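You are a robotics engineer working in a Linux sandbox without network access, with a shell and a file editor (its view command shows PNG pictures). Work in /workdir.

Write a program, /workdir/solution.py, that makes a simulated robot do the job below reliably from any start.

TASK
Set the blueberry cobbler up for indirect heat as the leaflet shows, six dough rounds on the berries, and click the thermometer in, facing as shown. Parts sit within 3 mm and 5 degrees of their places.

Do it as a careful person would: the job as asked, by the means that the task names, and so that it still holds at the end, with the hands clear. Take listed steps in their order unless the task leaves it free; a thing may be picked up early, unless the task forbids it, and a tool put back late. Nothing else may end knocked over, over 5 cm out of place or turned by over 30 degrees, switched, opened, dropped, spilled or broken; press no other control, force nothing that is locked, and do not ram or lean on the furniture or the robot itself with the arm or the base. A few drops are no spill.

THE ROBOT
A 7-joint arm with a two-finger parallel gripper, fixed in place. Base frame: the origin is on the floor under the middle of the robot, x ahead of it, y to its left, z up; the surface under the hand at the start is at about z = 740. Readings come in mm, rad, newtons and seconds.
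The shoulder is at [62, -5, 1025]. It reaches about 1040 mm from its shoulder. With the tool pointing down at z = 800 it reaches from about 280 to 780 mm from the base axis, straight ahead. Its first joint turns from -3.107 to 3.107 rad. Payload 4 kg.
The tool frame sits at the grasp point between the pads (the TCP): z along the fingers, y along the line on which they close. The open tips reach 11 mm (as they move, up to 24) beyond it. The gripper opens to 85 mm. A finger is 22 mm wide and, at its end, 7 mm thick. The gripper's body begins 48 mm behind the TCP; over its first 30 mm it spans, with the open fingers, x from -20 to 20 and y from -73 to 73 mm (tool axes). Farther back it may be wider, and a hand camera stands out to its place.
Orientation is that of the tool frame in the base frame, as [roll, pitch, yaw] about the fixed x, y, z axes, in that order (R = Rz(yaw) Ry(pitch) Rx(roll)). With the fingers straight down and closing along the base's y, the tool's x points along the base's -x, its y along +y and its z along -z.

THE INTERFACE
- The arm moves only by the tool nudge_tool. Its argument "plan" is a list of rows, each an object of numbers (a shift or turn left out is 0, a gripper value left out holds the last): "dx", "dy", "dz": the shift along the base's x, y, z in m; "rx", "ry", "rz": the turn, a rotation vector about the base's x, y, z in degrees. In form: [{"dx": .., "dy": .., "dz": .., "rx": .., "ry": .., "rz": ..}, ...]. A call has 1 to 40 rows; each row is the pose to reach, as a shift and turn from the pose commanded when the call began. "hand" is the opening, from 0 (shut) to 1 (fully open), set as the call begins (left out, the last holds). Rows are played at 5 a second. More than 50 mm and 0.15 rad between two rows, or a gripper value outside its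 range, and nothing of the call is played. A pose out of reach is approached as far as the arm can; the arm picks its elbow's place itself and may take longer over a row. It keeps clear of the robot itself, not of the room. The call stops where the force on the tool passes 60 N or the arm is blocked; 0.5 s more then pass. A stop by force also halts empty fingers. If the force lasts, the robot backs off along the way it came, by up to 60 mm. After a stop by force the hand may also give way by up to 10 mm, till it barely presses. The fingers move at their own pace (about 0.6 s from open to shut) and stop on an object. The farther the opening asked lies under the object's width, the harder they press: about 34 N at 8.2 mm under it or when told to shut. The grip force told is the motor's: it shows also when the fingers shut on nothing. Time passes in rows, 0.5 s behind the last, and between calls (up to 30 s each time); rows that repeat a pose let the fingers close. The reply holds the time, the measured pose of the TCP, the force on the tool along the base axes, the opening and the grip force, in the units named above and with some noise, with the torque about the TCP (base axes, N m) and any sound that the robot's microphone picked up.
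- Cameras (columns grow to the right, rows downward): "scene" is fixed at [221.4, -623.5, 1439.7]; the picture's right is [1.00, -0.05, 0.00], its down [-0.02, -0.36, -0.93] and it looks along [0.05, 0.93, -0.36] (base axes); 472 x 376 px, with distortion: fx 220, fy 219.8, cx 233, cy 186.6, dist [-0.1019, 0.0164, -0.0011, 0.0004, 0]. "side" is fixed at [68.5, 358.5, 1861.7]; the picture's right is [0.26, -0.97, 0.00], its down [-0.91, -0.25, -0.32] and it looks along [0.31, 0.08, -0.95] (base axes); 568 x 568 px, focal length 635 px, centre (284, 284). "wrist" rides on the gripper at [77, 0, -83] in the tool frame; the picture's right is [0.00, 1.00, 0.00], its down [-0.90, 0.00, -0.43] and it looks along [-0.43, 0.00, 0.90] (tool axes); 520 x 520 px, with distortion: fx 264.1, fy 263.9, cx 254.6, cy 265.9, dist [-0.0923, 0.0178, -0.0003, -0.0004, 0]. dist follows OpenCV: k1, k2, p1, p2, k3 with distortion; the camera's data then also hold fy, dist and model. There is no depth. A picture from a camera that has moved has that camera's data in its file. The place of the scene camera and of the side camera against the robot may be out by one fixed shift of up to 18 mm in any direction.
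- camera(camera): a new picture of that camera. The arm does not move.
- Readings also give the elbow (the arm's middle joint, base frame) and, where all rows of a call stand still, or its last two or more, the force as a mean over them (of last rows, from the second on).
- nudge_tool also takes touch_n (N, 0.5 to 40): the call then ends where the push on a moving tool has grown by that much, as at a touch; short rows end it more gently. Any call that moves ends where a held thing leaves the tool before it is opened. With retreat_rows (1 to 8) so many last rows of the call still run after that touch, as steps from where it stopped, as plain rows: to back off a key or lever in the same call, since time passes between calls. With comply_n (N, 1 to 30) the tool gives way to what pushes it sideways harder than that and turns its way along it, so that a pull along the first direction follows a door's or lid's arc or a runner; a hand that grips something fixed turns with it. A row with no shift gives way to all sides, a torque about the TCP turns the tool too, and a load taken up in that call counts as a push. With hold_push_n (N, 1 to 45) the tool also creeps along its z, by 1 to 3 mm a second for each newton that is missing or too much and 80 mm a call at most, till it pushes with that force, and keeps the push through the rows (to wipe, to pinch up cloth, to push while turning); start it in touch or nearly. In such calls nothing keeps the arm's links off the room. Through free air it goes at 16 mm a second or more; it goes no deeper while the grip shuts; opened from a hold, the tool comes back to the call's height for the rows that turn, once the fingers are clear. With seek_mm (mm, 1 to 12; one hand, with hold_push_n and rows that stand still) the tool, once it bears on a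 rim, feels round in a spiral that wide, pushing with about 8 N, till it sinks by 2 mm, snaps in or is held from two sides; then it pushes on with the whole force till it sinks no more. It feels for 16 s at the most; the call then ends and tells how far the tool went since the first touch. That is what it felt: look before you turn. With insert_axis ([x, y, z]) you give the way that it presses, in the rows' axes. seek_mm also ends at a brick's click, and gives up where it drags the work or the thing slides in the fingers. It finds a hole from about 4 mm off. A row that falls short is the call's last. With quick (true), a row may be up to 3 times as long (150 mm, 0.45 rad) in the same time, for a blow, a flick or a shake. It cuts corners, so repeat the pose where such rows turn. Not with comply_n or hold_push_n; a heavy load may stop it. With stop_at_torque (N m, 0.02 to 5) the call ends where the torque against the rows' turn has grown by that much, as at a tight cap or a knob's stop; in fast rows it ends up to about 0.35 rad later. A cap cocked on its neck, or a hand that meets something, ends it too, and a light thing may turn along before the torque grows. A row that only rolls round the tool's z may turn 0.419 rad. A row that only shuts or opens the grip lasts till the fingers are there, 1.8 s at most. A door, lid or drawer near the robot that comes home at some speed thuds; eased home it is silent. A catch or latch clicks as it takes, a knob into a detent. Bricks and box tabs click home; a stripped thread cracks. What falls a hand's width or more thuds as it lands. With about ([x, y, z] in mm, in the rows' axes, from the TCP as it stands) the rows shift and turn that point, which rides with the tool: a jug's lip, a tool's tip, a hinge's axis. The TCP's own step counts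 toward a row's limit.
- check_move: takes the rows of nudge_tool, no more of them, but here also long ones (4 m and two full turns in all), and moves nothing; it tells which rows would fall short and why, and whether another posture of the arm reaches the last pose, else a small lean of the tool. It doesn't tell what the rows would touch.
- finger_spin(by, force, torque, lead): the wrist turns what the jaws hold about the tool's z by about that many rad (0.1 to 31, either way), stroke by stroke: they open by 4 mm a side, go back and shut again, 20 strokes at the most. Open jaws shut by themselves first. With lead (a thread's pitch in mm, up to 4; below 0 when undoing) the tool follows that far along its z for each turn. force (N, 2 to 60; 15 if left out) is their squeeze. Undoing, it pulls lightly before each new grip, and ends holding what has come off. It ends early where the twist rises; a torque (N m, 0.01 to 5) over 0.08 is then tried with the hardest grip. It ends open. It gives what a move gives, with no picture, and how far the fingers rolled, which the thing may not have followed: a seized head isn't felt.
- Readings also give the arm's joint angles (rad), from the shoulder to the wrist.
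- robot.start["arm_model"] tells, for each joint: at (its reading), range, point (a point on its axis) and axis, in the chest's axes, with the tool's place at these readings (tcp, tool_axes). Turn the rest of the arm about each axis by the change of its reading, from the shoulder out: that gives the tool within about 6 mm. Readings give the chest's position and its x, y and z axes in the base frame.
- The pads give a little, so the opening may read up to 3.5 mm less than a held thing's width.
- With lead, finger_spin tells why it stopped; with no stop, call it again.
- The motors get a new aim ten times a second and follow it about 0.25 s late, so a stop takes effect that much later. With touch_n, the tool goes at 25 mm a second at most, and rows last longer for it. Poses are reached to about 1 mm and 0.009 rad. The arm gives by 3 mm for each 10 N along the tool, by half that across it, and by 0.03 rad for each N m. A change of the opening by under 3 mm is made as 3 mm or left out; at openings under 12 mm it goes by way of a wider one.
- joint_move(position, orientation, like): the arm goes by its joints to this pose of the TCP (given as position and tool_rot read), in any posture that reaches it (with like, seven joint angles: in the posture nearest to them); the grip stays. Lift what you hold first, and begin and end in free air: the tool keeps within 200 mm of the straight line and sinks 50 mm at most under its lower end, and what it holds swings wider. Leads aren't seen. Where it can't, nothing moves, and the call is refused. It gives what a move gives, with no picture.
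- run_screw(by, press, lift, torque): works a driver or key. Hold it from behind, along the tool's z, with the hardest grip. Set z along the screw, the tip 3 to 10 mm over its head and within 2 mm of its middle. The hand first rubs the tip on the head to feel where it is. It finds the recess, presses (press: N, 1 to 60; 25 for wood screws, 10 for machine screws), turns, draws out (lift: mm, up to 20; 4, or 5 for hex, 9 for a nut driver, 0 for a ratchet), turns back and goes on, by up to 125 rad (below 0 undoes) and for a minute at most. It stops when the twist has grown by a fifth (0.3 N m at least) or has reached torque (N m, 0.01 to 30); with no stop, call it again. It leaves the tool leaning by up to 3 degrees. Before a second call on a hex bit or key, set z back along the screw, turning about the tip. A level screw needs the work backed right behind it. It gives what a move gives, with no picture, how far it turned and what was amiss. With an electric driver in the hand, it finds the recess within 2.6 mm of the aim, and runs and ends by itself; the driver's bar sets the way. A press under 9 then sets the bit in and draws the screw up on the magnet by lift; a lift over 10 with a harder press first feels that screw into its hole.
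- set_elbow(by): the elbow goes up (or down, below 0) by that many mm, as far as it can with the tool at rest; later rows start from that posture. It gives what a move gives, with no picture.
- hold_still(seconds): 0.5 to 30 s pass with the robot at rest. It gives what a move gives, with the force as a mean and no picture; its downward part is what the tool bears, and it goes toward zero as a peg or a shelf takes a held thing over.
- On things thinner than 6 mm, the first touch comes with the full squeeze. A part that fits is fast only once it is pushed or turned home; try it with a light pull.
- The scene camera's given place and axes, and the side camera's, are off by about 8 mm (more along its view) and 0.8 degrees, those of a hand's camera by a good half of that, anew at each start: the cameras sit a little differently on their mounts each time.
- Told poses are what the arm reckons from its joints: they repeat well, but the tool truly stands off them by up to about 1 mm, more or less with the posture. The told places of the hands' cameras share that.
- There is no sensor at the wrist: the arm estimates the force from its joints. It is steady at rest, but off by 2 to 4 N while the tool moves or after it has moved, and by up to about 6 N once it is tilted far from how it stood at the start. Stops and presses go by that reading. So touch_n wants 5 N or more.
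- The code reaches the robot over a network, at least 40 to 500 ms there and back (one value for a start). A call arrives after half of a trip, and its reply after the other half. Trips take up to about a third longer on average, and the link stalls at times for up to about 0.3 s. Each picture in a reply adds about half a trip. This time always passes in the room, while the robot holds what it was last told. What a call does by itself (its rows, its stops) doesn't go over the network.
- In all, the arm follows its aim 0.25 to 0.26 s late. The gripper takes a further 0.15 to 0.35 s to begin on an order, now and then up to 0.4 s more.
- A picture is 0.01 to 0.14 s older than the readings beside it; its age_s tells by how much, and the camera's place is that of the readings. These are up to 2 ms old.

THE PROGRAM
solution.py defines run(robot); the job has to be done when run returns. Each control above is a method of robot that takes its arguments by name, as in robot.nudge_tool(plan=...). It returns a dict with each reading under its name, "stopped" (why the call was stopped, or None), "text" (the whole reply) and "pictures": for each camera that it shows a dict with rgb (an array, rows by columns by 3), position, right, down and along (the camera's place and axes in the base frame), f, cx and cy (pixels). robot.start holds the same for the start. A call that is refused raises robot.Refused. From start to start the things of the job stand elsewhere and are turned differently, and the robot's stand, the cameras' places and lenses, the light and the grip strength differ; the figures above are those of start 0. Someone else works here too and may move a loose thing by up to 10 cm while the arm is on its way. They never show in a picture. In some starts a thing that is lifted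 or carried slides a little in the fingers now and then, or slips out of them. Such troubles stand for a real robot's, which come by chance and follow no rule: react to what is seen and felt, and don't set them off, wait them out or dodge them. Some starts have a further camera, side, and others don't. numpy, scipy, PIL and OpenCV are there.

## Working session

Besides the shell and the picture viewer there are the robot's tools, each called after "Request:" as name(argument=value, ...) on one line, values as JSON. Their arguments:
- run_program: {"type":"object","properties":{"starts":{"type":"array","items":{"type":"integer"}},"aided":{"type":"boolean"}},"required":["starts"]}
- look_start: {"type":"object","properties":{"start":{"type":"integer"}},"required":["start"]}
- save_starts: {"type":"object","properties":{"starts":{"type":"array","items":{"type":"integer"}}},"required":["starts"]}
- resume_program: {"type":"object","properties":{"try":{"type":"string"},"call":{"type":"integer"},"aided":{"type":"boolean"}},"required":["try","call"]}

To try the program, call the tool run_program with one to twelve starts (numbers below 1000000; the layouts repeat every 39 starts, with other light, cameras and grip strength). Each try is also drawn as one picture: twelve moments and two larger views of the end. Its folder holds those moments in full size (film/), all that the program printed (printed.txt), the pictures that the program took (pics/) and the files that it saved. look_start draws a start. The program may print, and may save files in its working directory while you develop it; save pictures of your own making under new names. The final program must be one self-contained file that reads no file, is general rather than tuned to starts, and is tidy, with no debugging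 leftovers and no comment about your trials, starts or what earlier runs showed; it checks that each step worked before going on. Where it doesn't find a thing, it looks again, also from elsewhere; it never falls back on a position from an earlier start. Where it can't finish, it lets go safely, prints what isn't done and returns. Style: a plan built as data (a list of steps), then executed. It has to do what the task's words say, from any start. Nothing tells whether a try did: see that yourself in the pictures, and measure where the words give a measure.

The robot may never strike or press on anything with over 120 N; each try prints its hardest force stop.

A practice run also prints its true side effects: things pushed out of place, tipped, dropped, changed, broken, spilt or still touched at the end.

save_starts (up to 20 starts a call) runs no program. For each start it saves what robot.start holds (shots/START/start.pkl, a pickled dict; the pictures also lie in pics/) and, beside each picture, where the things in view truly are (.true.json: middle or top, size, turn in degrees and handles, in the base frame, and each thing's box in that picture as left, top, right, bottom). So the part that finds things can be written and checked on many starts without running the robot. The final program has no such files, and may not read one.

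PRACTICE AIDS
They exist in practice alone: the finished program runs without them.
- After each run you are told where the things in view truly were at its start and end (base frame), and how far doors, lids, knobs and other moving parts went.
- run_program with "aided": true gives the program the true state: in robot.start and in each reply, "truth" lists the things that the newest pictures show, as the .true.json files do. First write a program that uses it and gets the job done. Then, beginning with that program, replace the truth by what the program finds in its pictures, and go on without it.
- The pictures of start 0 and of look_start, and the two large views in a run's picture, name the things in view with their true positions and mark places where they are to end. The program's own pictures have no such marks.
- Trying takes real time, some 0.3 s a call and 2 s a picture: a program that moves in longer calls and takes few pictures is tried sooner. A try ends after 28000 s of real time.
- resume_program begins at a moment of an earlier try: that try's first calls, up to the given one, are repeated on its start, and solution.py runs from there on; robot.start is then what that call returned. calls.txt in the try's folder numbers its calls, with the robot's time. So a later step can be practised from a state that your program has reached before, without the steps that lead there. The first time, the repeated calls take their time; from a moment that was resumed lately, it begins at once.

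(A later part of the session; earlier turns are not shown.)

```bash
cd /workdir; cat src/p1_geometry.py src/p3_room.py src/p6_looking.py
```

```text
"""Sets the blueberry cobbler up for indirect heat, as the leaflet shows.

Lengths are in mm and angles in degrees (joint angles in rad). A pose is a 4 x 4 matrix in the base frame.
"""
import re
from collections import namedtuple
from contextlib import suppress
from functools import lru_cache
from itertools import cycle, product
from operator import attrgetter, itemgetter

import cv2
import numpy as np
from scipy import fft
from scipy.optimize import least_squares
from scipy.spatial.transform import Rotation


# ---------------------------------------------------------------------------------------------------- geometry

def vec(*values):
    return np.array(values, float)


UP = vec(0, 0, 1)


def unit(v):
    return v / (np.linalg.norm(v, axis=-1, keepdims=True) + 1e-12)


def wrap(angle):
    return (angle + 180) % 360 - 180


def both_ways(angle):
    """The short and the long way round to turn by an angle."""
    return wrap(angle), wrap(angle) - 360 * np.sign(wrap(angle))


def heading(v):
    return np.degrees(np.arctan2(v[1], v[0]))


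def shift(x=0., y=0., z=0.):
    pose = np.eye(4)
    pose[:3, 3] = x, y, z
    return pose


def turn(axis, angle):
    """A turn about "x", "y", "z" or a vector."""
    axis = np.eye(3)["xyz".index(axis)] if isinstance(axis, str) else unit(axis)
    pose = np.eye(4)
    pose[:3, :3] = cv2.Rodrigues(axis * np.radians(angle))[0]
    return pose


def twist(step):
    """The pose made of a shift (three values) and a rotation vector in degrees (three more)."""
    pose = shift(*step[:3])
    pose[:3, :3] = cv2.Rodrigues(np.radians(step[3:]))[0]
    return pose


def about(point, pose):
    """The motion `pose`, carried out about `point`."""
    return shift(*point) @ pose @ shift(*-point)


def inverse(pose):
    return np.linalg.inv(pose)


def apply(pose, points):
    return np.asarray(points, float) @ pose[:3, :3].T + pose[:3, 3]


def place(pose):
    return pose[:3, 3]


def yaw(pose):
    return heading(pose[:3, 0])


def tilt(pose):
    return np.degrees(np.arccos(np.clip(pose[2, 2], -1, 1)))


def level(pose):
    return shift(*place(pose)) @ turn("z", yaw(pose))


def rotation_between(a, b):
    """The rotation vector, in degrees about the base's axes, that turns pose a to pose b."""
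    return Rotation.from_matrix(b[:3, :3] @ a[:3, :3].T).as_rotvec(degrees=True)


def gap(a, b):
    """Distance and angle between two poses."""
    return np.linalg.norm(place(a) - place(b)), np.linalg.norm(rotation_between(a, b))


def blend(a, b, share):
    pose = twist(np.r_[0, 0, 0, rotation_between(a, b) * share]) @ a
    pose[:3, 3] = place(a) + (place(b) - place(a)) * share
    return pose


# ---------------------------------------------------------------------------------------------------- the robot

SHOULDER = vec(60, 0, 1024.8)
UPPER_ARM, FOREARM, WRIST_TO_TCP = 420.8, 314.3, 309.5
FULL_OPENING = 85.
CAMERA_TILT = 25.5
CAMERA = shift(77, 0, -83) @ turn("y", -CAMERA_TILT) @ turn("z", 90)


def bearing(point):
    return heading(point - SHOULDER)


def joints_for(tool):
    """The joint angles for a tool pose, with the elbow straight up."""
    w = place(tool) - WRIST_TO_TCP * tool[:3, 2] - SHOULDER
    q1 = np.arctan2(w[1], w[0])
    q4 = np.arccos(np.clip((w @ w - UPPER_ARM ** 2 - FOREARM ** 2) / (2 * UPPER_ARM * FOREARM), -1, 1))
    q2 = np.arctan2(np.hypot(w[0], w[1]), w[2]) - np.arctan2(FOREARM * np.sin(q4), UPPER_ARM + FOREARM * np.cos(q4))
    m = (turn("z", np.degrees(q1)) @ turn("y", np.degrees(q2 + q4))).T @ tool @ turn("z", 180)
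    return vec(q1, q2, 0, q4, -np.arctan2(m[1, 2], m[0, 2]), np.arccos(np.clip(m[2, 2], -1, 1)),
               -np.arctan2(m[2, 1], -m[2, 0]))


def tool_at(joints):
    q = np.degrees(joints)
    return (shift(*SHOULDER) @ turn("z", q[0]) @ turn("y", q[1]) @ shift(z=UPPER_ARM) @ turn("z", -q[2])
            @ turn("y", q[3]) @ shift(z=FOREARM) @ turn("z", -q[4]) @ turn("y", q[5]) @ turn("z", 180 - q[6])
            @ shift(z=WRIST_TO_TCP))


def ease(tool):
    """How far, in rad, the arm stays from the ends of its comfortable range at this pose. Below 0: out of reach."""
    q = joints_for(tool)
    return min(q[3] - .4, 2.45 - q[3], 2.0 - abs(q[4]), q[5] - .2, 1.98 - q[5], 2.8 - abs(q[6]))


def hand(towards, lean=0.):
    """The tool pointing down with its camera on the side `towards`, the fingers leaning that way by `lean`."""
    return turn("z", towards) @ turn("y", -lean) @ turn("x", 180)


def fingertip(opening):
    """How far the fingertips reach beyond the TCP."""
    return 10.3 + 57.15 * (np.sqrt(1 - ((opening / 2 - 5) / 57.15) ** 2) - .755)


def finger_sections(opening):
    """Cross-sections of a finger and its linkage: z, half the width in x, inner y and outer y."""
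    y, z = opening / 2, fingertip(opening)
    return np.array([(z, 11, y, y + 7), (z - 3.6, 11, y, y + 7), (z - 10, 11, y, y + 13.5), (z - 32, 11, y, y + 14),
                     (z - 38, 14, y, y + 17), (z - 56, 14, y - 4, y + 31), (-62, 20, 0, y / 2 + 52), (-78, 20, 0, 45)])


# ---------------------------------------------------------------------------------------------------- room to move

# A box with round upright corners; with a `wall`, only a ring of that thickness.
Solid = namedtuple("Solid", "pose half corner wall")


def slab(a, b, bottom, top, corner=0., wall=0., at=(0, 0)):
    return Solid(shift(*at, (bottom + top) / 2), vec(a, b, (top - bottom) / 2), corner, wall)


def posed(pose, solids):
    return [solid._replace(pose=pose @ solid.pose) for solid in solids]


def box_distance(excess):
    return np.linalg.norm(np.maximum(excess, 0), axis=-1) + np.minimum(excess.max(-1), 0)


def distance(solid, points):
    """How far the points lie outside a solid; inside it, below 0."""
    excess = abs((points - place(solid.pose)) @ solid.pose[:3, :3]) - solid.half
    sideways = box_distance(excess[..., :2] + solid.corner) - solid.corner
    if solid.wall:
        sideways = abs(sideways + solid.wall / 2) - solid.wall / 2
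    return box_distance(np.stack([sideways, excess[..., 2]], -1))


def clearances(points, solids, horizon=60.):
    """The least distance of the points from each of the solids, as far as the horizon."""
    points = points.reshape(-1, 3)
    gaps = []
    for solid in solids:
        reach = abs(solid.pose[:3, :3]) @ solid.half + horizon
        near = points[(abs(points - place(solid.pose)) < reach).all(1)]
        gaps.append(min(distance(solid, near).min(), horizon) if len(near) else horizon)
    return np.array(gaps)


def surface(solids, spacing):
    """Points all over the outside of the solids."""
    clouds = []
    for solid in solids:
        ticks = [np.linspace(-half, half, int(np.ceil(2 * half / spacing)) + 1) for half in solid.half]
        points = np.stack(np.meshgrid(*ticks), -1).reshape(-1, 3)
        points = points[(abs(points) > solid.half - 1e-6).any(1)]
        inner = np.clip(points[:, :2], solid.corner - solid.half[:2], solid.half[:2] - solid.corner)
        beyond = points[:, :2] - inner
        points[:, :2] = inner + unit(beyond) * np.minimum(np.linalg.norm(beyond, axis=1, keepdims=True), solid.corner)
        clouds.append(apply(solid.pose, points))
    return np.vstack(clouds)


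HAND_BODY = surface([slab(46, 46, -350, -78, 46), slab(21, 17, -115, -77, at=(82, 0)),
                     slab(20, 20, -130, -85, at=(-37, 0)), slab(40, 46, -180, -125, 15, at=(40, 0))], 24)


@lru_cache
def hand_points(opening):
    """Points all over the hand, in the tool's frame."""
    sections = finger_sections(opening)
    sections = np.vstack([sections, (sections[1:] + sections[:-1]) / 2])
    return np.vstack([HAND_BODY, [(x * half, side * y, z) for z, half, *ys in sections for y in np.linspace(*ys, 3)
                                  for x in (-1, -.5, 0, .5, 1) for side in (-1, 1)]])


def swept(poses, points):
    return np.array([apply(pose, points) for pose in poses])


def backed(tool, by):
    """The tool drawn back as nearly upwards as it can go without the pads moving across their faces."""
    closing = tool[:3, 1]
    return shift(*by * unit(UP - closing[2] * closing)) @ tool


def risk(tool, opening, solids):
    """How awkward and tight it is to work at this pose: infinite where it is out of reach or the hand won't fit."""
    slack = min(ease(tool), ease(backed(tool, 60)))
    if slack < -.2:
        return np.inf
    gaps = clearances(apply(tool, hand_points(opening)), solids, 25.)
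    if gaps.min() < 0:
        return np.inf
    return np.exp(-gaps / 3).sum() + .3 * np.exp(-slack / .1) + .02 * abs(joints_for(tool)[6])


# ---------------------------------------------------------------------------------------------------- looking about

TABLE_HEIGHT = 740.
# What to look for, in this order: how many, the support that counts, and whether the job needs them by then. The dial
# and a round are of one size, so those that show beyond doubt come first.
WANTED = [(LEAFLET_PART, 1, None, False), (SHIELD_PART, 1, None, True), (DISH_PART, 1, None, True),
          (TRIVET_PART, 1, None, True), (THERMOMETER_PART, 1, .87, False), (ROUND_PART, 6, .68, False),
          (THERMOMETER_PART, 1, None, True), (ROUND_PART, 6, None, True), (BLOCK_PART, 1, None, False),
          (BOARD_PART, 1, None, False)]
# Views of the grate, as spin and slant; spots to look at, along the grate and away from the robot.
GRATE_VIEWS = (-100, 0), (-50, 25), (0, 0), (45, -20), (95, 0)
FIRST_SPOTS = (300, -10), (0, -150), (-280, -110)
ALL_SPOTS = (-360, 40), (-330, -200), (0, -220), (330, -200), (360, 110), (0, 0)


class OutOfView(Trouble):
    pass


def raised(tool, lift):
    inward = unit((SHOULDER - place(tool)) * (1, 1, 0))
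    return max((shift(*lift * (UP + k * inward)) @ tool for k in (0, .5, 1)), key=lambda pose: min(ease(pose), 0))


class Bench:
    """What is known of the table, and the moves of the empty hand that find it out."""

    def __init__(self, robot):
        self.arm = Arm(robot)
        self.table = TABLE_HEIGHT
        self.things, self.walls = [], []
        self.grate, self.area = None, np.zeros((0, 2))
        self.askews = cycle((0, 20, -20))

    def all_of(self, part):
        return [thing for thing in self.things if thing.part is part]

    def solids(self, but=None):
        fixed = [slab(2000, 2000, self.table - 50, self.table), slab(60, 60, 0, SHOULDER[2] + 70, 60, at=SHOULDER[:2])]
        return fixed + self.walls + [solid for thing in self.things if thing is not but for solid in thing.solids()]

    def front(self):
        """The grate's pose, turned so that y points away from the robot."""
        away = self.grate.pose[:3, 1] @ (place(self.grate.pose) - SHOULDER) > 0
        return self.grate.pose @ turn("z", 0 if away else 180)

    def room(self, tools):
        return clearances(swept(tools, hand_points(round(self.arm.opening))), self.solids()).min()

    def travel(self, goal):
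        start = self.arm.pose
        needed = min(30, self.room([start]) - 3, self.room([goal]) - 3)
        length, angle = gap(start, goal)
        if length < 130 and angle < 20 and self.room([blend(start, goal, k / 8) for k in range(8)]) > needed:
            return self.arm.go(goal)
        for lift in (0, 60, 130, 200):
            first, last = raised(start, lift), raised(goal, lift)
            joints = joints_for(first) if lift else self.arm.joints
            if self.room([tool_at(q) for q in np.linspace(joints, joints_for(last), 24)]) > needed:
                break
        if lift:
            self.arm.go(first)
        self.arm.swing(last)
        if lift:
            self.arm.go(goal)

    def view(self, target, height, spin=0., slant=0., aside=0.):
        """A shot of the target, from as nearly straight above as the arm and the room allow."""
        azimuth = bearing(target)
        sideways = turn("z", azimuth)[:3, 1]
        outwards = 0, 6, -6, 12, -12, 18, -18, 24, -24, 30, 36, 42
        for higher, outward, more in product((0, 35, 70, 120), outwards, (0, 35, -35)):
            tool = turn(sideways, -outward) @ hand(azimuth + spin + more, 10 + slant)
            sight = (tool @ turn("y", -10))[:3, 2]
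            tool[:3, 3] = target - (height + higher) * sight + aside * sideways - apply(tool, place(CAMERA))
            if ease(tool) > .03 and self.room([tool]) > 25:
                self.travel(tool)
                return self.arm.shoot()
        raise OutOfView("there is no way to look there")

    def views(self, spots, height):
        shots = []
        for target in apply(self.front(), [(*spot, 0) for spot in spots]):
            with suppress(OutOfView):
                shots.append(self.view(target, height))
        return shots

    def close_views(self, target, height, stereo):
        """One shot of the target, or two from side by side. Where there is no room above it, they are taken aslant."""
        for middle in 0, 50, -50, 100, -100, 170, -170:
            with suppress(OutOfView):
                return [self.view(target, height + .8 * abs(middle), aside=middle + aside)
                        for aside in ((-60, 60) if stereo else (0,))]
        raise OutOfView("there is no way to look there")

    def sight(self, thing, shots, guess):
        """Fits a thing from a guess; one that seems to lie flat on something is fitted as lying flat."""
        shape = thing.part.shape
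        on_grate = shape.name in (SHIELD.name, TRIVET.name) and guess[2, 3] > self.table + 10
        sides, slopes = ([AS_IT_IS, UPSIDE_DOWN], [20, 45]) if thing.fallen else ([AS_IT_IS], [20])
        if on_grate:
            loose = best_fit(shape, shots, [guess @ shift(x, y) for x, y in product((0, -7, 7), repeat=2)], LOOSE)
        elif shape is THERMOMETER:
            loose = fit_thermometer(shots, guess)
        elif shape is LEAFLET:
            return fit(shape, shots, guess, vec(30, 30, 3, 1, 1, 10), 10.)
        elif shape is ROUND:
            loose = fit_round(shots, guess, sides, slopes)
            unmoved = thing.pose is not None and gap(loose.pose, thing.pose)[0] < 6
            if not (unmoved or any(is_dough(shot, loose.pose) for shot in shots)):
                loose = loose._replace(support=.68 * loose.support)
        else:
            loose = fit(shape, shots, guess, LOOSE)
        drop = min(self.table + vec(*thing.part.levels) - loose.pose[2, 3], key=abs)
        pose, side = loose.pose, UPSIDE_DOWN if tilt(loose.pose) > 90 else AS_IT_IS
        if abs(drop) < 4 and tilt(pose @ side) < (9 if thing.small else 3):
            lying = shift(z=drop) @ level(pose) @ side @ turn("y", -1 if shape is THERMOMETER else 0)
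            if on_grate and shape is TRIVET:
                flat = fit(TRIVET_FRAME, shots, lying, FLAT, 4.5)
            elif shape is ROUND:
                flat = best_fit(shape, shots, [lying @ side for side in sides], FLAT * NO_SPIN, 3.)
            else:
                flat = fit(shape, shots, lying, FLAT, 3.)
            if flat.support > loose.support - (.15 if shape is ROUND else .1):
                pose = flat.pose
        if shape is ROUND and thing.fallen:
            pose = true_side_up(shots, pose, thing.pose)
        return loose._replace(pose=pose)

    def seek(self, thing, shots, centre, radius, sure=None, hint=None):
        """The poses within `radius` of `centre` at which the shots seem to show a thing, the likeliest first. The pose
        `hint` is tried too. A thing that was seen before and now doesn't show well as lying flat may have fallen."""
        part, foot, close = thing.part, vec(*centre[:2], self.table), radius < 200
        apart, most_doubt = (19, 4) if close or thing.pose is None else (24, 10)
        others = [other for other in self.things if other is not thing and other.part is not BOARD_PART
                  and (thing.small or not other.small)]

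        def vacant(pose):
            return not any(other.small and gap(other.pose, pose)[0] < apart for other in others)

        def sighted(guesses, least, handicap=0.):
            found = [self.sight(thing, best_pair(shots, part.afar, guess), guess) for guess in filter(vacant, guesses)]
            dev_seek(thing, found)  #dev
            return [(support - handicap, pose) for pose, support, doubt in found
                    if support > least and doubt < most_doubt and vacant(pose)]

        guesses = [] if hint is None else [hint]
        for height in part.levels[:1] if thing.pose is None else part.levels:
            taken = [other.footprint() for other in others if abs(other.pose[2, 3] - self.table - height) < 12]
            guesses += search(part.afar, shots, shift(*foot + height * UP), radius, 7 if thing.fallen else 3, taken)
        if part is THERMOMETER_PART:
            guesses += [face @ shift(z=-7) for shot in shots for face in plain_discs(shot, 21.3, self.table + 19)
                        if np.linalg.norm((place(face) - centre)[:2]) < radius]
        sightings = sighted(guesses, sure or part.sure)
        if thing.pose is not None and all(thing.fallen and support < .8 for support, _ in sightings):
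            if part is ROUND_PART:
                heights = range(22, 123, 10) if close else [22]
                sightings += sighted(tumbled_rounds(shots, foot, radius, heights), .68, .05)
            elif close and not thing.small:
                sightings += sighted(tumbled(part.shape, shots, foot, radius), part.sure + .05, .05)
        poses = []
        for _, pose in sorted(sightings, key=itemgetter(0), reverse=True):
            if all(gap(pose, better)[0] > 60 for better in poses):
                poses.append(pose)
        return poses

    def whereabouts(self, thing):
        """Poses to look for a thing at: where it was, where it seems to be from higher up and from all over, and where
        it was last taken from."""
        yield thing.pose
        for spots in [apply(inverse(self.front()), place(thing.pose))[:2]], ALL_SPOTS:
            yield from self.seek(thing, self.views(spots, 340), place(self.grate.pose), 600, hint=thing.pose)[:4]
        if thing.origin is not None:
            yield thing.origin

    def look_closely(self, thing, guess):
        """Measures a thing from close above a guess, and returns the shots if it is there."""
        for _ in range(3):
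            stereo = thing.small or tilt(guess) > 6
            shots = self.close_views(Thing(thing.part, guess).top(), 190 if thing.small else 250, stereo)
            poses = self.seek(thing, shots, place(guess), 110, hint=guess)
            if not poses:
                break
            thing.pose = poses[0]
            self.fence_off()
            if gap(thing.pose, guess)[0] < 30 and (stereo or tilt(thing.pose) < 6):
                return shots
            guess = thing.pose
        return None

    def locate(self, thing):
        """Finds a thing, measures it from close above, and returns those shots."""
        for guess in self.whereabouts(thing):
            with suppress(OutOfView):
                shots = self.look_closely(thing, guess)
                if shots:
                    return shots
        raise Trouble(f"the {thing.name} isn't to be found")

    def find_grate(self):
        """Looks out over the table in one direction after another, and returns the shots."""
        start = bearing(place(self.arm.pose))
        foot = vec(*SHOULDER[:2], self.table)
        shots = []
        for azimuth in sorted(range(-75, 76, 30), key=lambda azimuth: abs(azimuth - .65 * start)):
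            ahead, tool = turn("z", azimuth)[:3, 0], hand(azimuth, 25)
            tool[:3, 3] = foot + 480 * ahead + 500 * UP - apply(tool, place(CAMERA))
            self.travel(tool)
            shot = self.arm.shoot()
            shots.append(shot)
            guesses = search(GRATE, [shot], shift(*foot + 620 * ahead), 350, 3)
            best = best_fit(GRATE, [shot], guesses, vec(30, 30, 10, 1, 1, 15))
            log("far view", azimuth, best.support)  #dev
            if best.support > .8 and shot.shows(shot.project(apply(best.pose, GRATE.edges[0].points))).mean() > .8:
                self.grate = Thing(GRATE_PART, level(best.pose))
                self.things = [self.grate]
                return shots
        raise Trouble("the grate isn't to be found")

    def survey(self):
        """Finds the grate, how the camera sits on the hand, and all the other things."""
        self.arm.mount, self.things, self.walls = None, [], []
        askew = next(self.askews)
        shots = self.find_grate()
        close = [self.view(self.grate.top(), 315, spin + askew, slant) for spin, slant in GRATE_VIEWS]
        shots += close + self.views(FIRST_SPOTS, 420)
        self.arm.mount = find_mount(shots)
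        for shot in shots:
            shot.seat(self.arm.mount)
        grate = fit_grate(GRATE, close, vec(*place(self.grate.pose)[:2], TABLE_HEIGHT), 60, LEVEL)
        if grate.support < GRATE_PART.sure + .15:
            raise Trouble("the grate doesn't show clearly")
        ends = [level(grate.pose) @ spin for spin in self.grate.spins()]
        sockets = [fit(SOCKET, close, end @ shift(*SOCKET_PLACE), vec(1, 1, .1, .01, .01, .01), 3.).support
                   for end in ends]
        log("grate", place(grate.pose), yaw(grate.pose), grate.support, sockets, len(shots))  #dev
        if max(sockets) < min(sockets) + .25:
            raise Trouble("the grate's socket doesn't show clearly")
        self.grate.pose = ends[np.argmax(sockets)]
        self.table = self.grate.pose[2, 3]
        self.find_parts(shots)
        self.fence_off()

    def find_parts(self, shots):
        """Finds the things round the grate. Where a needed one doesn't show, it looks from more places."""
        further = [ALL_SPOTS]
        for part, count, sure, needed in WANTED:
            region = (apply(self.front(), (0, 170, 0)), 200) if part is LEAFLET_PART else (place(self.grate.pose), 600)
            while len(self.all_of(part)) < count:
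                thing = Thing(part)
                poses = self.seek(thing, shots, *region, sure)
                if poses:
                    thing.pose = thing.home = poses[0]
                    self.things.append(thing)
                    dev_truth("found", thing)  #dev
                elif not needed:
                    break
                elif further:
                    shots = shots + self.views(further.pop(), 320)
                else:
                    raise Trouble(f"a {thing.name} isn't to be found")

    def fence_off(self):
        """The table is known to reach wherever things have lain; what stands beyond that to the sides isn't known."""
        points = np.vstack([self.area, *[surface(thing.solids(), 30)[:, :2] for thing in self.things]])
        self.area = cv2.convexHull(points.astype(np.float32))[:, 0]
        along = (self.area - place(self.grate.pose)[:2]) @ self.grate.pose[:2, 0]
        ends = along.min() - 270, along.max() + 270
        self.walls = posed(self.grate.pose, [slab(200, 600, 0, 330, at=(x, 0)) for x in ends])
```

```bash
cd /workdir; sed -n 1,330p src/p7_job.py
```

```text
# ---------------------------------------------------------------------------------------------------- handling

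class NoGrip(Trouble):
    pass


# In the tool's frame, `taken` is the held thing's pose as the fingers shut, `offset` its pose after lasting slips, and
# `sag` how it hangs from there till it is set down.
Hold = namedtuple("Hold", "thing grip taken offset sag")
STACK = vec(-13.7, 0, 0)
BEARERS = {TRIVET.name: SHIELD_PART, DISH.name: TRIVET_PART, ROUND.name: DISH_PART}
# What shows of the part beneath, the spot on it to look at, and the slant to look with.
SHOWS_BENEATH = {TRIVET.name: (SHIELD_RIM, (0, 0, 20), 0), DISH.name: (TRIVET_FRONT, (0, -72, 25), 20)}
STANDING_HEIGHT = 45.
LIFT = 40.
ROOMY = 13.
FELT = .6  # The least grip force that tells a round from empty fingers.
TOLERANCE, DOUBT = 3., .6  # How far off its place a part may be, and by how much that may be mismeasured.
# How far off its place a part may be left, at one go after another. The trivet may yet be dragged as the dish lands,
# and both of them carry the places of other parts.
LIMITS = TOLERANCE - vec(.9, .7, .5, .3)
STRICTER = {TRIVET.name: .5, DISH.name: .3}
DISH_RECOIL = 1.  # How far the dish springs back towards the hand as the fingers open.


def cheapest(candidates, cost):
    """The three cheapest candidates that are possible at all, each after its cost."""
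    priced = sorted(((cost(candidate), candidate) for candidate in candidates), key=itemgetter(0))
    return [pair for pair in priced[:3] if pair[0] < np.inf]


def shut_hand(grip):
    return hand_points(max(grip.shut, grip.reads[0]))


def tipped(thing, poses, angles):
    """A small thing tipped about its y from these flat poses, with its lowest edge still on the table."""
    length, _, height = thing.part.solids[0].half
    return [shift(z=length * abs(sine(angle)) + height * (abs(sine(angle + 90)) - 1)) @ pose @ turn("y", angle)
            for pose in poses for angle in angles]


def ways(start, goal, hold):
    """Ways for the tool to bring a held thing over the goal: first those that keep it level, low ones first."""
    tool = inverse(hold.offset)
    spin = heading((goal @ tool)[:3, 1]) - heading((start @ tool)[:3, 1])
    righted = turn("z", -spin) @ goal
    righted[:3, 3] = place(start)
    if gap(start, righted)[1] < 30:
        start = righted
    height = max(start[2, 3], goal[2, 3])
    inward = unit((SHOULDER - (place(start) + place(goal)) / 2) * (1, 1, 0))
    timings = (0, 1), (.4, 1), (0, .6), (.3, .7)
    for extra, bow, total, (begin, end) in product((0, 20, 45, 80), (0, 60, -50, 130), both_ways(spin), timings):
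        way = []
        for share in np.linspace(0, 1, 25):
            turned = np.clip((share - begin) / (end - begin), 0, 1)
            pose = turn("z", total * turned) @ blend(start, righted, turned)
            pose[:3, 3] = place(start) + share * (place(goal) - place(start) + 4 * (1 - share) * bow * inward)
            pose[2, 3] = height + extra
            way.append(pose @ tool)
        yield way
    for extra in (20, 60, 110, 170, 230):
        ends = [joints_for(raised(pose @ tool, height + extra - pose[2, 3])) for pose in (start, goal)]
        way = [tool_at(joints) for joints in np.linspace(*ends, 25)]
        log("  by joints", extra, max(tilt(pose @ hold.offset) for pose in way))  #dev
        if hold.thing.small or max(tilt(pose @ hold.offset) for pose in way) < 15:
            yield way


class Job(Bench):
    def __init__(self, robot):
        super().__init__(robot)
        self.hold = None
        self.standing = None
        self.dial_up = False

    def choose(self, thing, grips, goals, limit=np.inf):
        """The easiest and roomiest grip and goal between which the thing can be carried; a goal that is tipped up
        counts against itself. The thing's pose is turned to suit the grip."""
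        solids, options = self.solids(thing), []
        starts = [thing.pose @ spin for spin in thing.spins()]
        for grip in grips:
            taking = cheapest(starts, lambda start: risk(start @ grip.tool, grip.enter, solids)
                              + gap(start @ grip.tool, self.arm.pose)[1] / 1500)
            taking = [(cost, start) for cost, start in taking  # The shutting fingers mustn't push anything else.
                      if clearances(apply(start @ grip.tool, shut_hand(grip)), solids[1:], 5.).min() > 0]
            leaving = taking and cheapest(goals, lambda goal: risk(goal @ grip.tool, grip.leave, solids)
                                          + tilt(goal) / 90)
            for (first, start), (last, goal) in product(taking, leaving):
                wrist = abs(joints_for(start @ grip.tool) - joints_for(goal @ grip.tool))[4:].sum()
                options.append((grip.cost + first + last + wrist / 30, grip, start, goal))
        for cost, grip, start, goal in sorted(options, key=itemgetter(0))[:25]:
            taken = inverse(grip.tool)
            hold = Hold(thing, grip, taken, taken, np.eye(4))
            lifted, hovering = shift(z=LIFT + thing.droop) @ start, shift(z=20 + thing.droop) @ goal
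            if cost < limit and self.way_to(hovering, hold, lifted @ grip.tool, 7.):
                thing.pose = start
                log("  grip", thing.name, "lean", round(tilt(grip.tool @ turn("x", 180))), (grip.cost, cost - grip.cost))  #dev
                return grip, goal
        raise NoGrip(f"there is no way to take the {thing.name}")

    def go_down(self, thing, tool):
        self.arm.follow([tool], 40, touch_n=8)
        if gap(self.arm.pose, tool)[0] > 3:
            self.arm.go(backed(self.arm.pose, 50))
            raise Trouble(f"the fingers met something on the way to the {thing.name}")

    def close_on(self, thing, grip):
        """From just above a thing, goes down round it and shuts the fingers."""
        tool = thing.pose @ grip.tool
        self.go_down(thing, tool)
        self.arm.set_opening(grip.shut)
        x, _, z = place(inverse(self.arm.pose) @ tool)
        taken = shift(x, 0, z) @ inverse(grip.tool)
        self.hold, thing.origin = Hold(thing, grip, taken, taken, np.eye(4)), thing.pose
        log("  shut", self.arm.opening, self.arm.reply["gripper_force"], self.arm.reply["wrist_force"], place(self.arm.pose) - place(tool))  #dev
        self.feel_hold()

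    def hover(self, thing, grip):
        if abs(self.arm.opening - grip.enter) > 2:
            self.arm.set_opening(grip.enter)
        self.travel(backed(thing.pose @ grip.tool, 50))

    def check_there(self, thing, leeway):
        """Makes sure that a thing hasn't been moved while the hand was on its way, and returns the shot. One that has
        fallen behind another may not show from here."""
        shot = self.arm.shoot()
        near = fit(thing.part.shape, [shot], thing.pose, vec(10, 10, 3, 3, 3, 5))
        log("  #%d there" % DEV["n"], thing.name, round(self.arm.pose[2, 3] - thing.pose[2, 3]), near.support, gap(near.pose, thing.pose))  #dev
        least = .25 if thing.part is ROUND_PART else .53
        sight_line = np.linspace(shot.eye, place(thing.pose) + thing.part.shape.size[2] * UP, 40)
        hidden = thing.fallen and clearances(sight_line, self.solids(thing)).min() < 5
        if not hidden and (near.support < least or gap(near.pose, thing.pose)[0] > leeway):
            self.arm.go(backed(self.arm.pose, 30))
            raise Trouble(f"the {thing.name} isn't where it was")
        return shot

    def take(self, thing, shots, grips, goals, limit=np.inf):
        """Lifts a thing, just seen in the shots, in a grip that suits one of the goals, and returns that goal."""
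        dev_truth("top", thing)  #dev
        grip, goal = self.choose(thing, grips, goals, limit)
        self.hover(thing, grip)
        shot = self.check_there(thing, 8 if thing.small else 4.5)
        before = thing.pose
        if thing.small:
            thing.pose = self.sight(thing, [shot, *shots], before).pose
        if thing.part is ROUND_PART and thing.pose[:3, 2] @ before[:3, 2] < 0:
            thing.pose = thing.pose @ UPSIDE_DOWN
        dev_truth("near", thing)  #dev
        if gap(before, thing.pose)[1] > 5 or risk(thing.pose @ grip.tool, grip.enter, self.solids(thing)) == np.inf:
            grip, goal = self.choose(thing, grips, goals, limit)
            self.hover(thing, grip)
        if not thing.steep():
            self.go_down(thing, backed(thing.pose @ grip.tool, 14 if thing.small else 22))
            self.check_there(thing, 9)
        self.close_on(thing, grip)
        self.arm.follow([shift(z=LIFT + thing.droop) @ self.arm.pose], 60)
        self.see_hold()
        return goal

    def feel_hold(self):
        thing, grip, _, offset, sag = self.hold
        thing.pose = self.arm.pose @ sag @ offset
        if not grip.reads[0] < self.arm.opening < grip.reads[1]:
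            self.give_up_hold()

    def give_up_hold(self):
        thing = self.hold.thing
        thing.fallen = True
        log("  lost", self.arm.opening, self.arm.reply["gripper_force"])  #dev
        self.release()
        raise Trouble(f"the {thing.name} isn't in the fingers")

    def see_round(self, pose):
        """Fits the held round from this pose on. Its grip is too light always to be felt. It shows poorly against the
        table, so once just lifted it counts as held unless it shows better where it lay."""
        shots, origin, least = [self.arm.shoot()], self.hold.thing.origin, .36
        if gap(pose, shift(z=LIFT) @ origin)[0] < 10:
            least = max(.15, fit(ROUND, shots, origin, vec(10, 10, 1, 3, 3, .001), 12.).support - .2)
        support = fit(ROUND, shots, pose, vec(5, 1, 3, 5, 10, .001), 12.).support
        log("  #%d round" % DEV["n"], support, self.arm.opening, self.arm.reply["gripper_force"], true_of(self.hold.thing, pose))  #dev
        if support < least and self.arm.reply["gripper_force"] < FELT:
            self.give_up_hold()
        return fit(ROUND, shots, pose, vec(5, 1, .01, .01, .01, .001), 12.)

    def see_hold(self):
        """Checks that the thing is still held, and measures how it has sagged, slid and pitched in the fingers."""
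        self.feel_hold()
        thing, taken, offset = self.hold.thing, self.hold.taken, self.hold.offset
        if thing.part is ROUND_PART:
            if self.arm.reply["gripper_force"] < FELT:
                self.see_round(thing.pose)
            return None
        shape, guesses, freedom, notice = thing.part.slipping
        shot, most = self.arm.shoot(), thing.part.sure - .25
        pinch = taken if thing.small else shift(z=fingertip(self.arm.opening) - 8)
        pivot, rest = self.arm.pose @ pinch, inverse(pinch) @ taken
        for guess in [np.eye(4), inverse(pinch) @ offset @ inverse(rest), *guesses]:
            seen = fit(shape, [shot], pivot @ guess @ rest, freedom, 5. if thing.small else 8., pivot=pivot)
            slip = inverse(pivot) @ seen.pose @ inverse(rest)
            step = np.r_[place(slip), rotation_between(np.eye(4), slip)]
            moved = (abs(step) > notice).any()
            worth = seen.support - .12 * moved - .002 * abs(step).sum()
            if worth > most:
                most = worth
                lasting = step * (notice < NEVER if moved else vec(0 if thing.small else .5, 0, 0, 0, 0, 0))
                slid, hanging = (pinch @ twist(np.r_[lasting[:3], turns[3:]]) @ rest for turns in (lasting, step))
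                self.hold = self.hold._replace(offset=slid, sag=hanging @ inverse(slid))
                thing.pose = seen.pose
                dev_seen = seen.support, moved, step[:3], step[3:]  #dev
        dev_hold(self, taken, locals().get("dev_seen"))  #dev
        return shot

    def way_to(self, goal, hold, tool, least=0.):
        """The first way from this pose of the tool that the arm can follow with room to spare, or else the roomiest.
        It climbs as late as it can."""
        solids, body = self.solids(hold.thing), surface(hold.thing.part.solids, 20)
        body[body[:, 2] < 1, 2] -= hold.thing.droop
        points = np.vstack([apply(hold.offset, body), apply(hold.sag @ hold.offset, body), shut_hand(hold.grip)])

        def room_along(way):
            slack = max(min(0, ease(way[0]), ease(way[-1])) - .03, -.25)
            if any(ease(pose) < slack for pose in way) or abs(np.diff(list(map(joints_for, way)), axis=0)).max() > 1:
                return -np.inf
            return clearances(swept(way, points), solids, 20.).min()

        best, most = None, least
        for way in ways(tool @ hold.offset, goal, hold):
            room = room_along(way)
            if room > most:
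                best, most = way, room
            if room > ROOMY:
                break
        log("  way", most)  #dev
        if most > ROOMY:
            climb = (best[0] @ hold.offset)[2, 3] - (tool @ hold.offset)[2, 3]
            for done in range(24, 7, -2):
                way = [shift(z=-climb * np.clip((done - k) / 8, 0, 1)) @ pose for k, pose in enumerate(best)]
                if room_along(way) > ROOMY:
                    return way
        return best

    def carry(self, goal):
        """Brings the held thing to a pose in free air, and looks at how it sits there."""
        for _ in range(3):
            way = self.way_to(goal, self.hold, self.arm.pose)
            if way is None:
                break
            dev_drop(self, way)  #dev
            if all(gap(self.arm.pose, leg[-1])[0] < .5 or self.arm.follow(leg)
                   for leg in (way[:1], way[1:], [goal @ inverse(self.hold.offset)])):
                return self.see_hold()
            if "left" not in (self.arm.reply["stopped"] or ""):
                break
            self.see_hold()
        raise Trouble(f"the {self.hold.thing.name} couldn't be carried")

    def line_up(self, tool):
        """Brings the tool exactly to a pose close by."""
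        for _ in range(2):
            if max(gap(self.arm.pose, tool)) > .4:
                self.arm.follow([tool], 60)

    def first_touch(self, goal):
        """The tool's pose at which the lowest edge of the held thing, as it hangs, is at its place in the goal."""
        thing, _, _, offset, sag = self.hold
        tool = goal @ inverse(offset)
        hanging = tool @ sag @ offset
        lowest = -np.sign(hanging[2, :3]) * (abs(hanging[2, :3]) > .02) * (*thing.part.solids[0].half[:2], 0)
        return shift(*apply(goal, lowest) - apply(hanging, lowest)) @ tool

    def lower(self, goal):
        """Sets the held thing down on its lowest edge and lets it settle about that. A round that proves to have slid
        is moved over."""
        thing = self.hold.thing
        for _ in range(3):
            touch, rest = self.first_touch(goal), goal @ inverse(self.hold.offset)
            self.line_up(shift(z=8) @ touch)
            self.arm.follow([touch, rest, shift(z=-1 if thing.small else -3) @ rest], 40, touch_n=10)
            self.feel_hold()
            log("  lowered", place(touch) - place(rest), place(self.arm.pose) - place(rest), self.arm.reply["wrist_force"][2], self.arm.opening, self.arm.reply["gripper_force"])  #dev
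            if thing.part is not ROUND_PART or tilt(goal) > 1:
                break
            seen = self.see_round(goal)
            slide = (place(seen.pose) - place(goal)) @ np.cross(self.arm.pose[:3, 1], UP)
            log("  #%d down" % DEV["n"], seen.support, slide)  #dev
            if seen.support < .35 or abs(slide) < 2:
                break
            self.hold = self.hold._replace(offset=inverse(self.arm.pose) @ seen.pose)
            self.arm.follow([shift(z=6) @ self.arm.pose], 40)

    def release(self):
        (thing, grip, _, offset, _), self.hold = self.hold, None
        thing.pose = self.arm.pose @ offset
        self.arm.set_opening(max(grip.leave, self.arm.opening + 3))
        clear = backed(self.arm.pose, 25)
        self.arm.go(clear, raised(clear, 35), speed=100)

    def put(self, goal):
        self.carry(shift(z=20 + self.hold.thing.droop) @ self.first_touch(goal) @ self.hold.offset)
        self.lower(goal)
        self.release()

    def free_places(self, thing):
        """Poses for a small thing on free parts of the table, those first where it can best be taken again."""
        solids = self.solids(thing)
        centre = vec(*place(self.grate.pose)[:2], self.table + thing.part.levels[0])
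        spots = [centre + (x, y, 0) for x in range(-560, 561, 35) for y in range(-560, 561, 35)]
        spots = [spot for spot in spots if cv2.pointPolygonTest(self.area, tuple(spot[:2]), True) > 35
                 and clearances(spot, self.walls, 200.).min() > 160]
        spots.sort(key=lambda spot: abs(np.linalg.norm(spot - SHOULDER) - 650) / 20
                   - clearances(spot, solids[1:], 80.).min())
        angles, grip = ((range(-90, 91, 30), STANDING_GRIPS[0]) if thing.part is THERMOMETER_PART
                        else (range(0, 360, 30), STEEP_GRIPS[1]))
        poses = [shift(*spot) @ turn("z", bearing(spot) + angle) for spot in spots[:24] for angle in angles]
        body = surface(thing.part.solids, 12)
        poses = [pose for pose in poses if clearances(apply(pose, body), solids[1:]).min() > 10]
        return sorted(poses, key=lambda pose: risk(pose @ grip.tool, grip.enter, solids))

    def lay_aside(self, thing, shots):
        """Lays a thing flat on a free part of the table. A small one may be let go tipped up, to drop flat.
        A round that is upside down is stood on its edge, to be laid down the other way next."""
        grips, goals = thing.part.grips, [thing.home @ spin for spin in thing.spins()]
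        if thing.part is THERMOMETER_PART:
            goals = tipped(thing, self.free_places(thing)[:14], (0, -12, -24))
        elif thing.part is ROUND_PART:
            grips = STEEP_GRIPS + EDGE_GRIPS + UNDERSIDE_GRIPS if thing.steep() else grips
```

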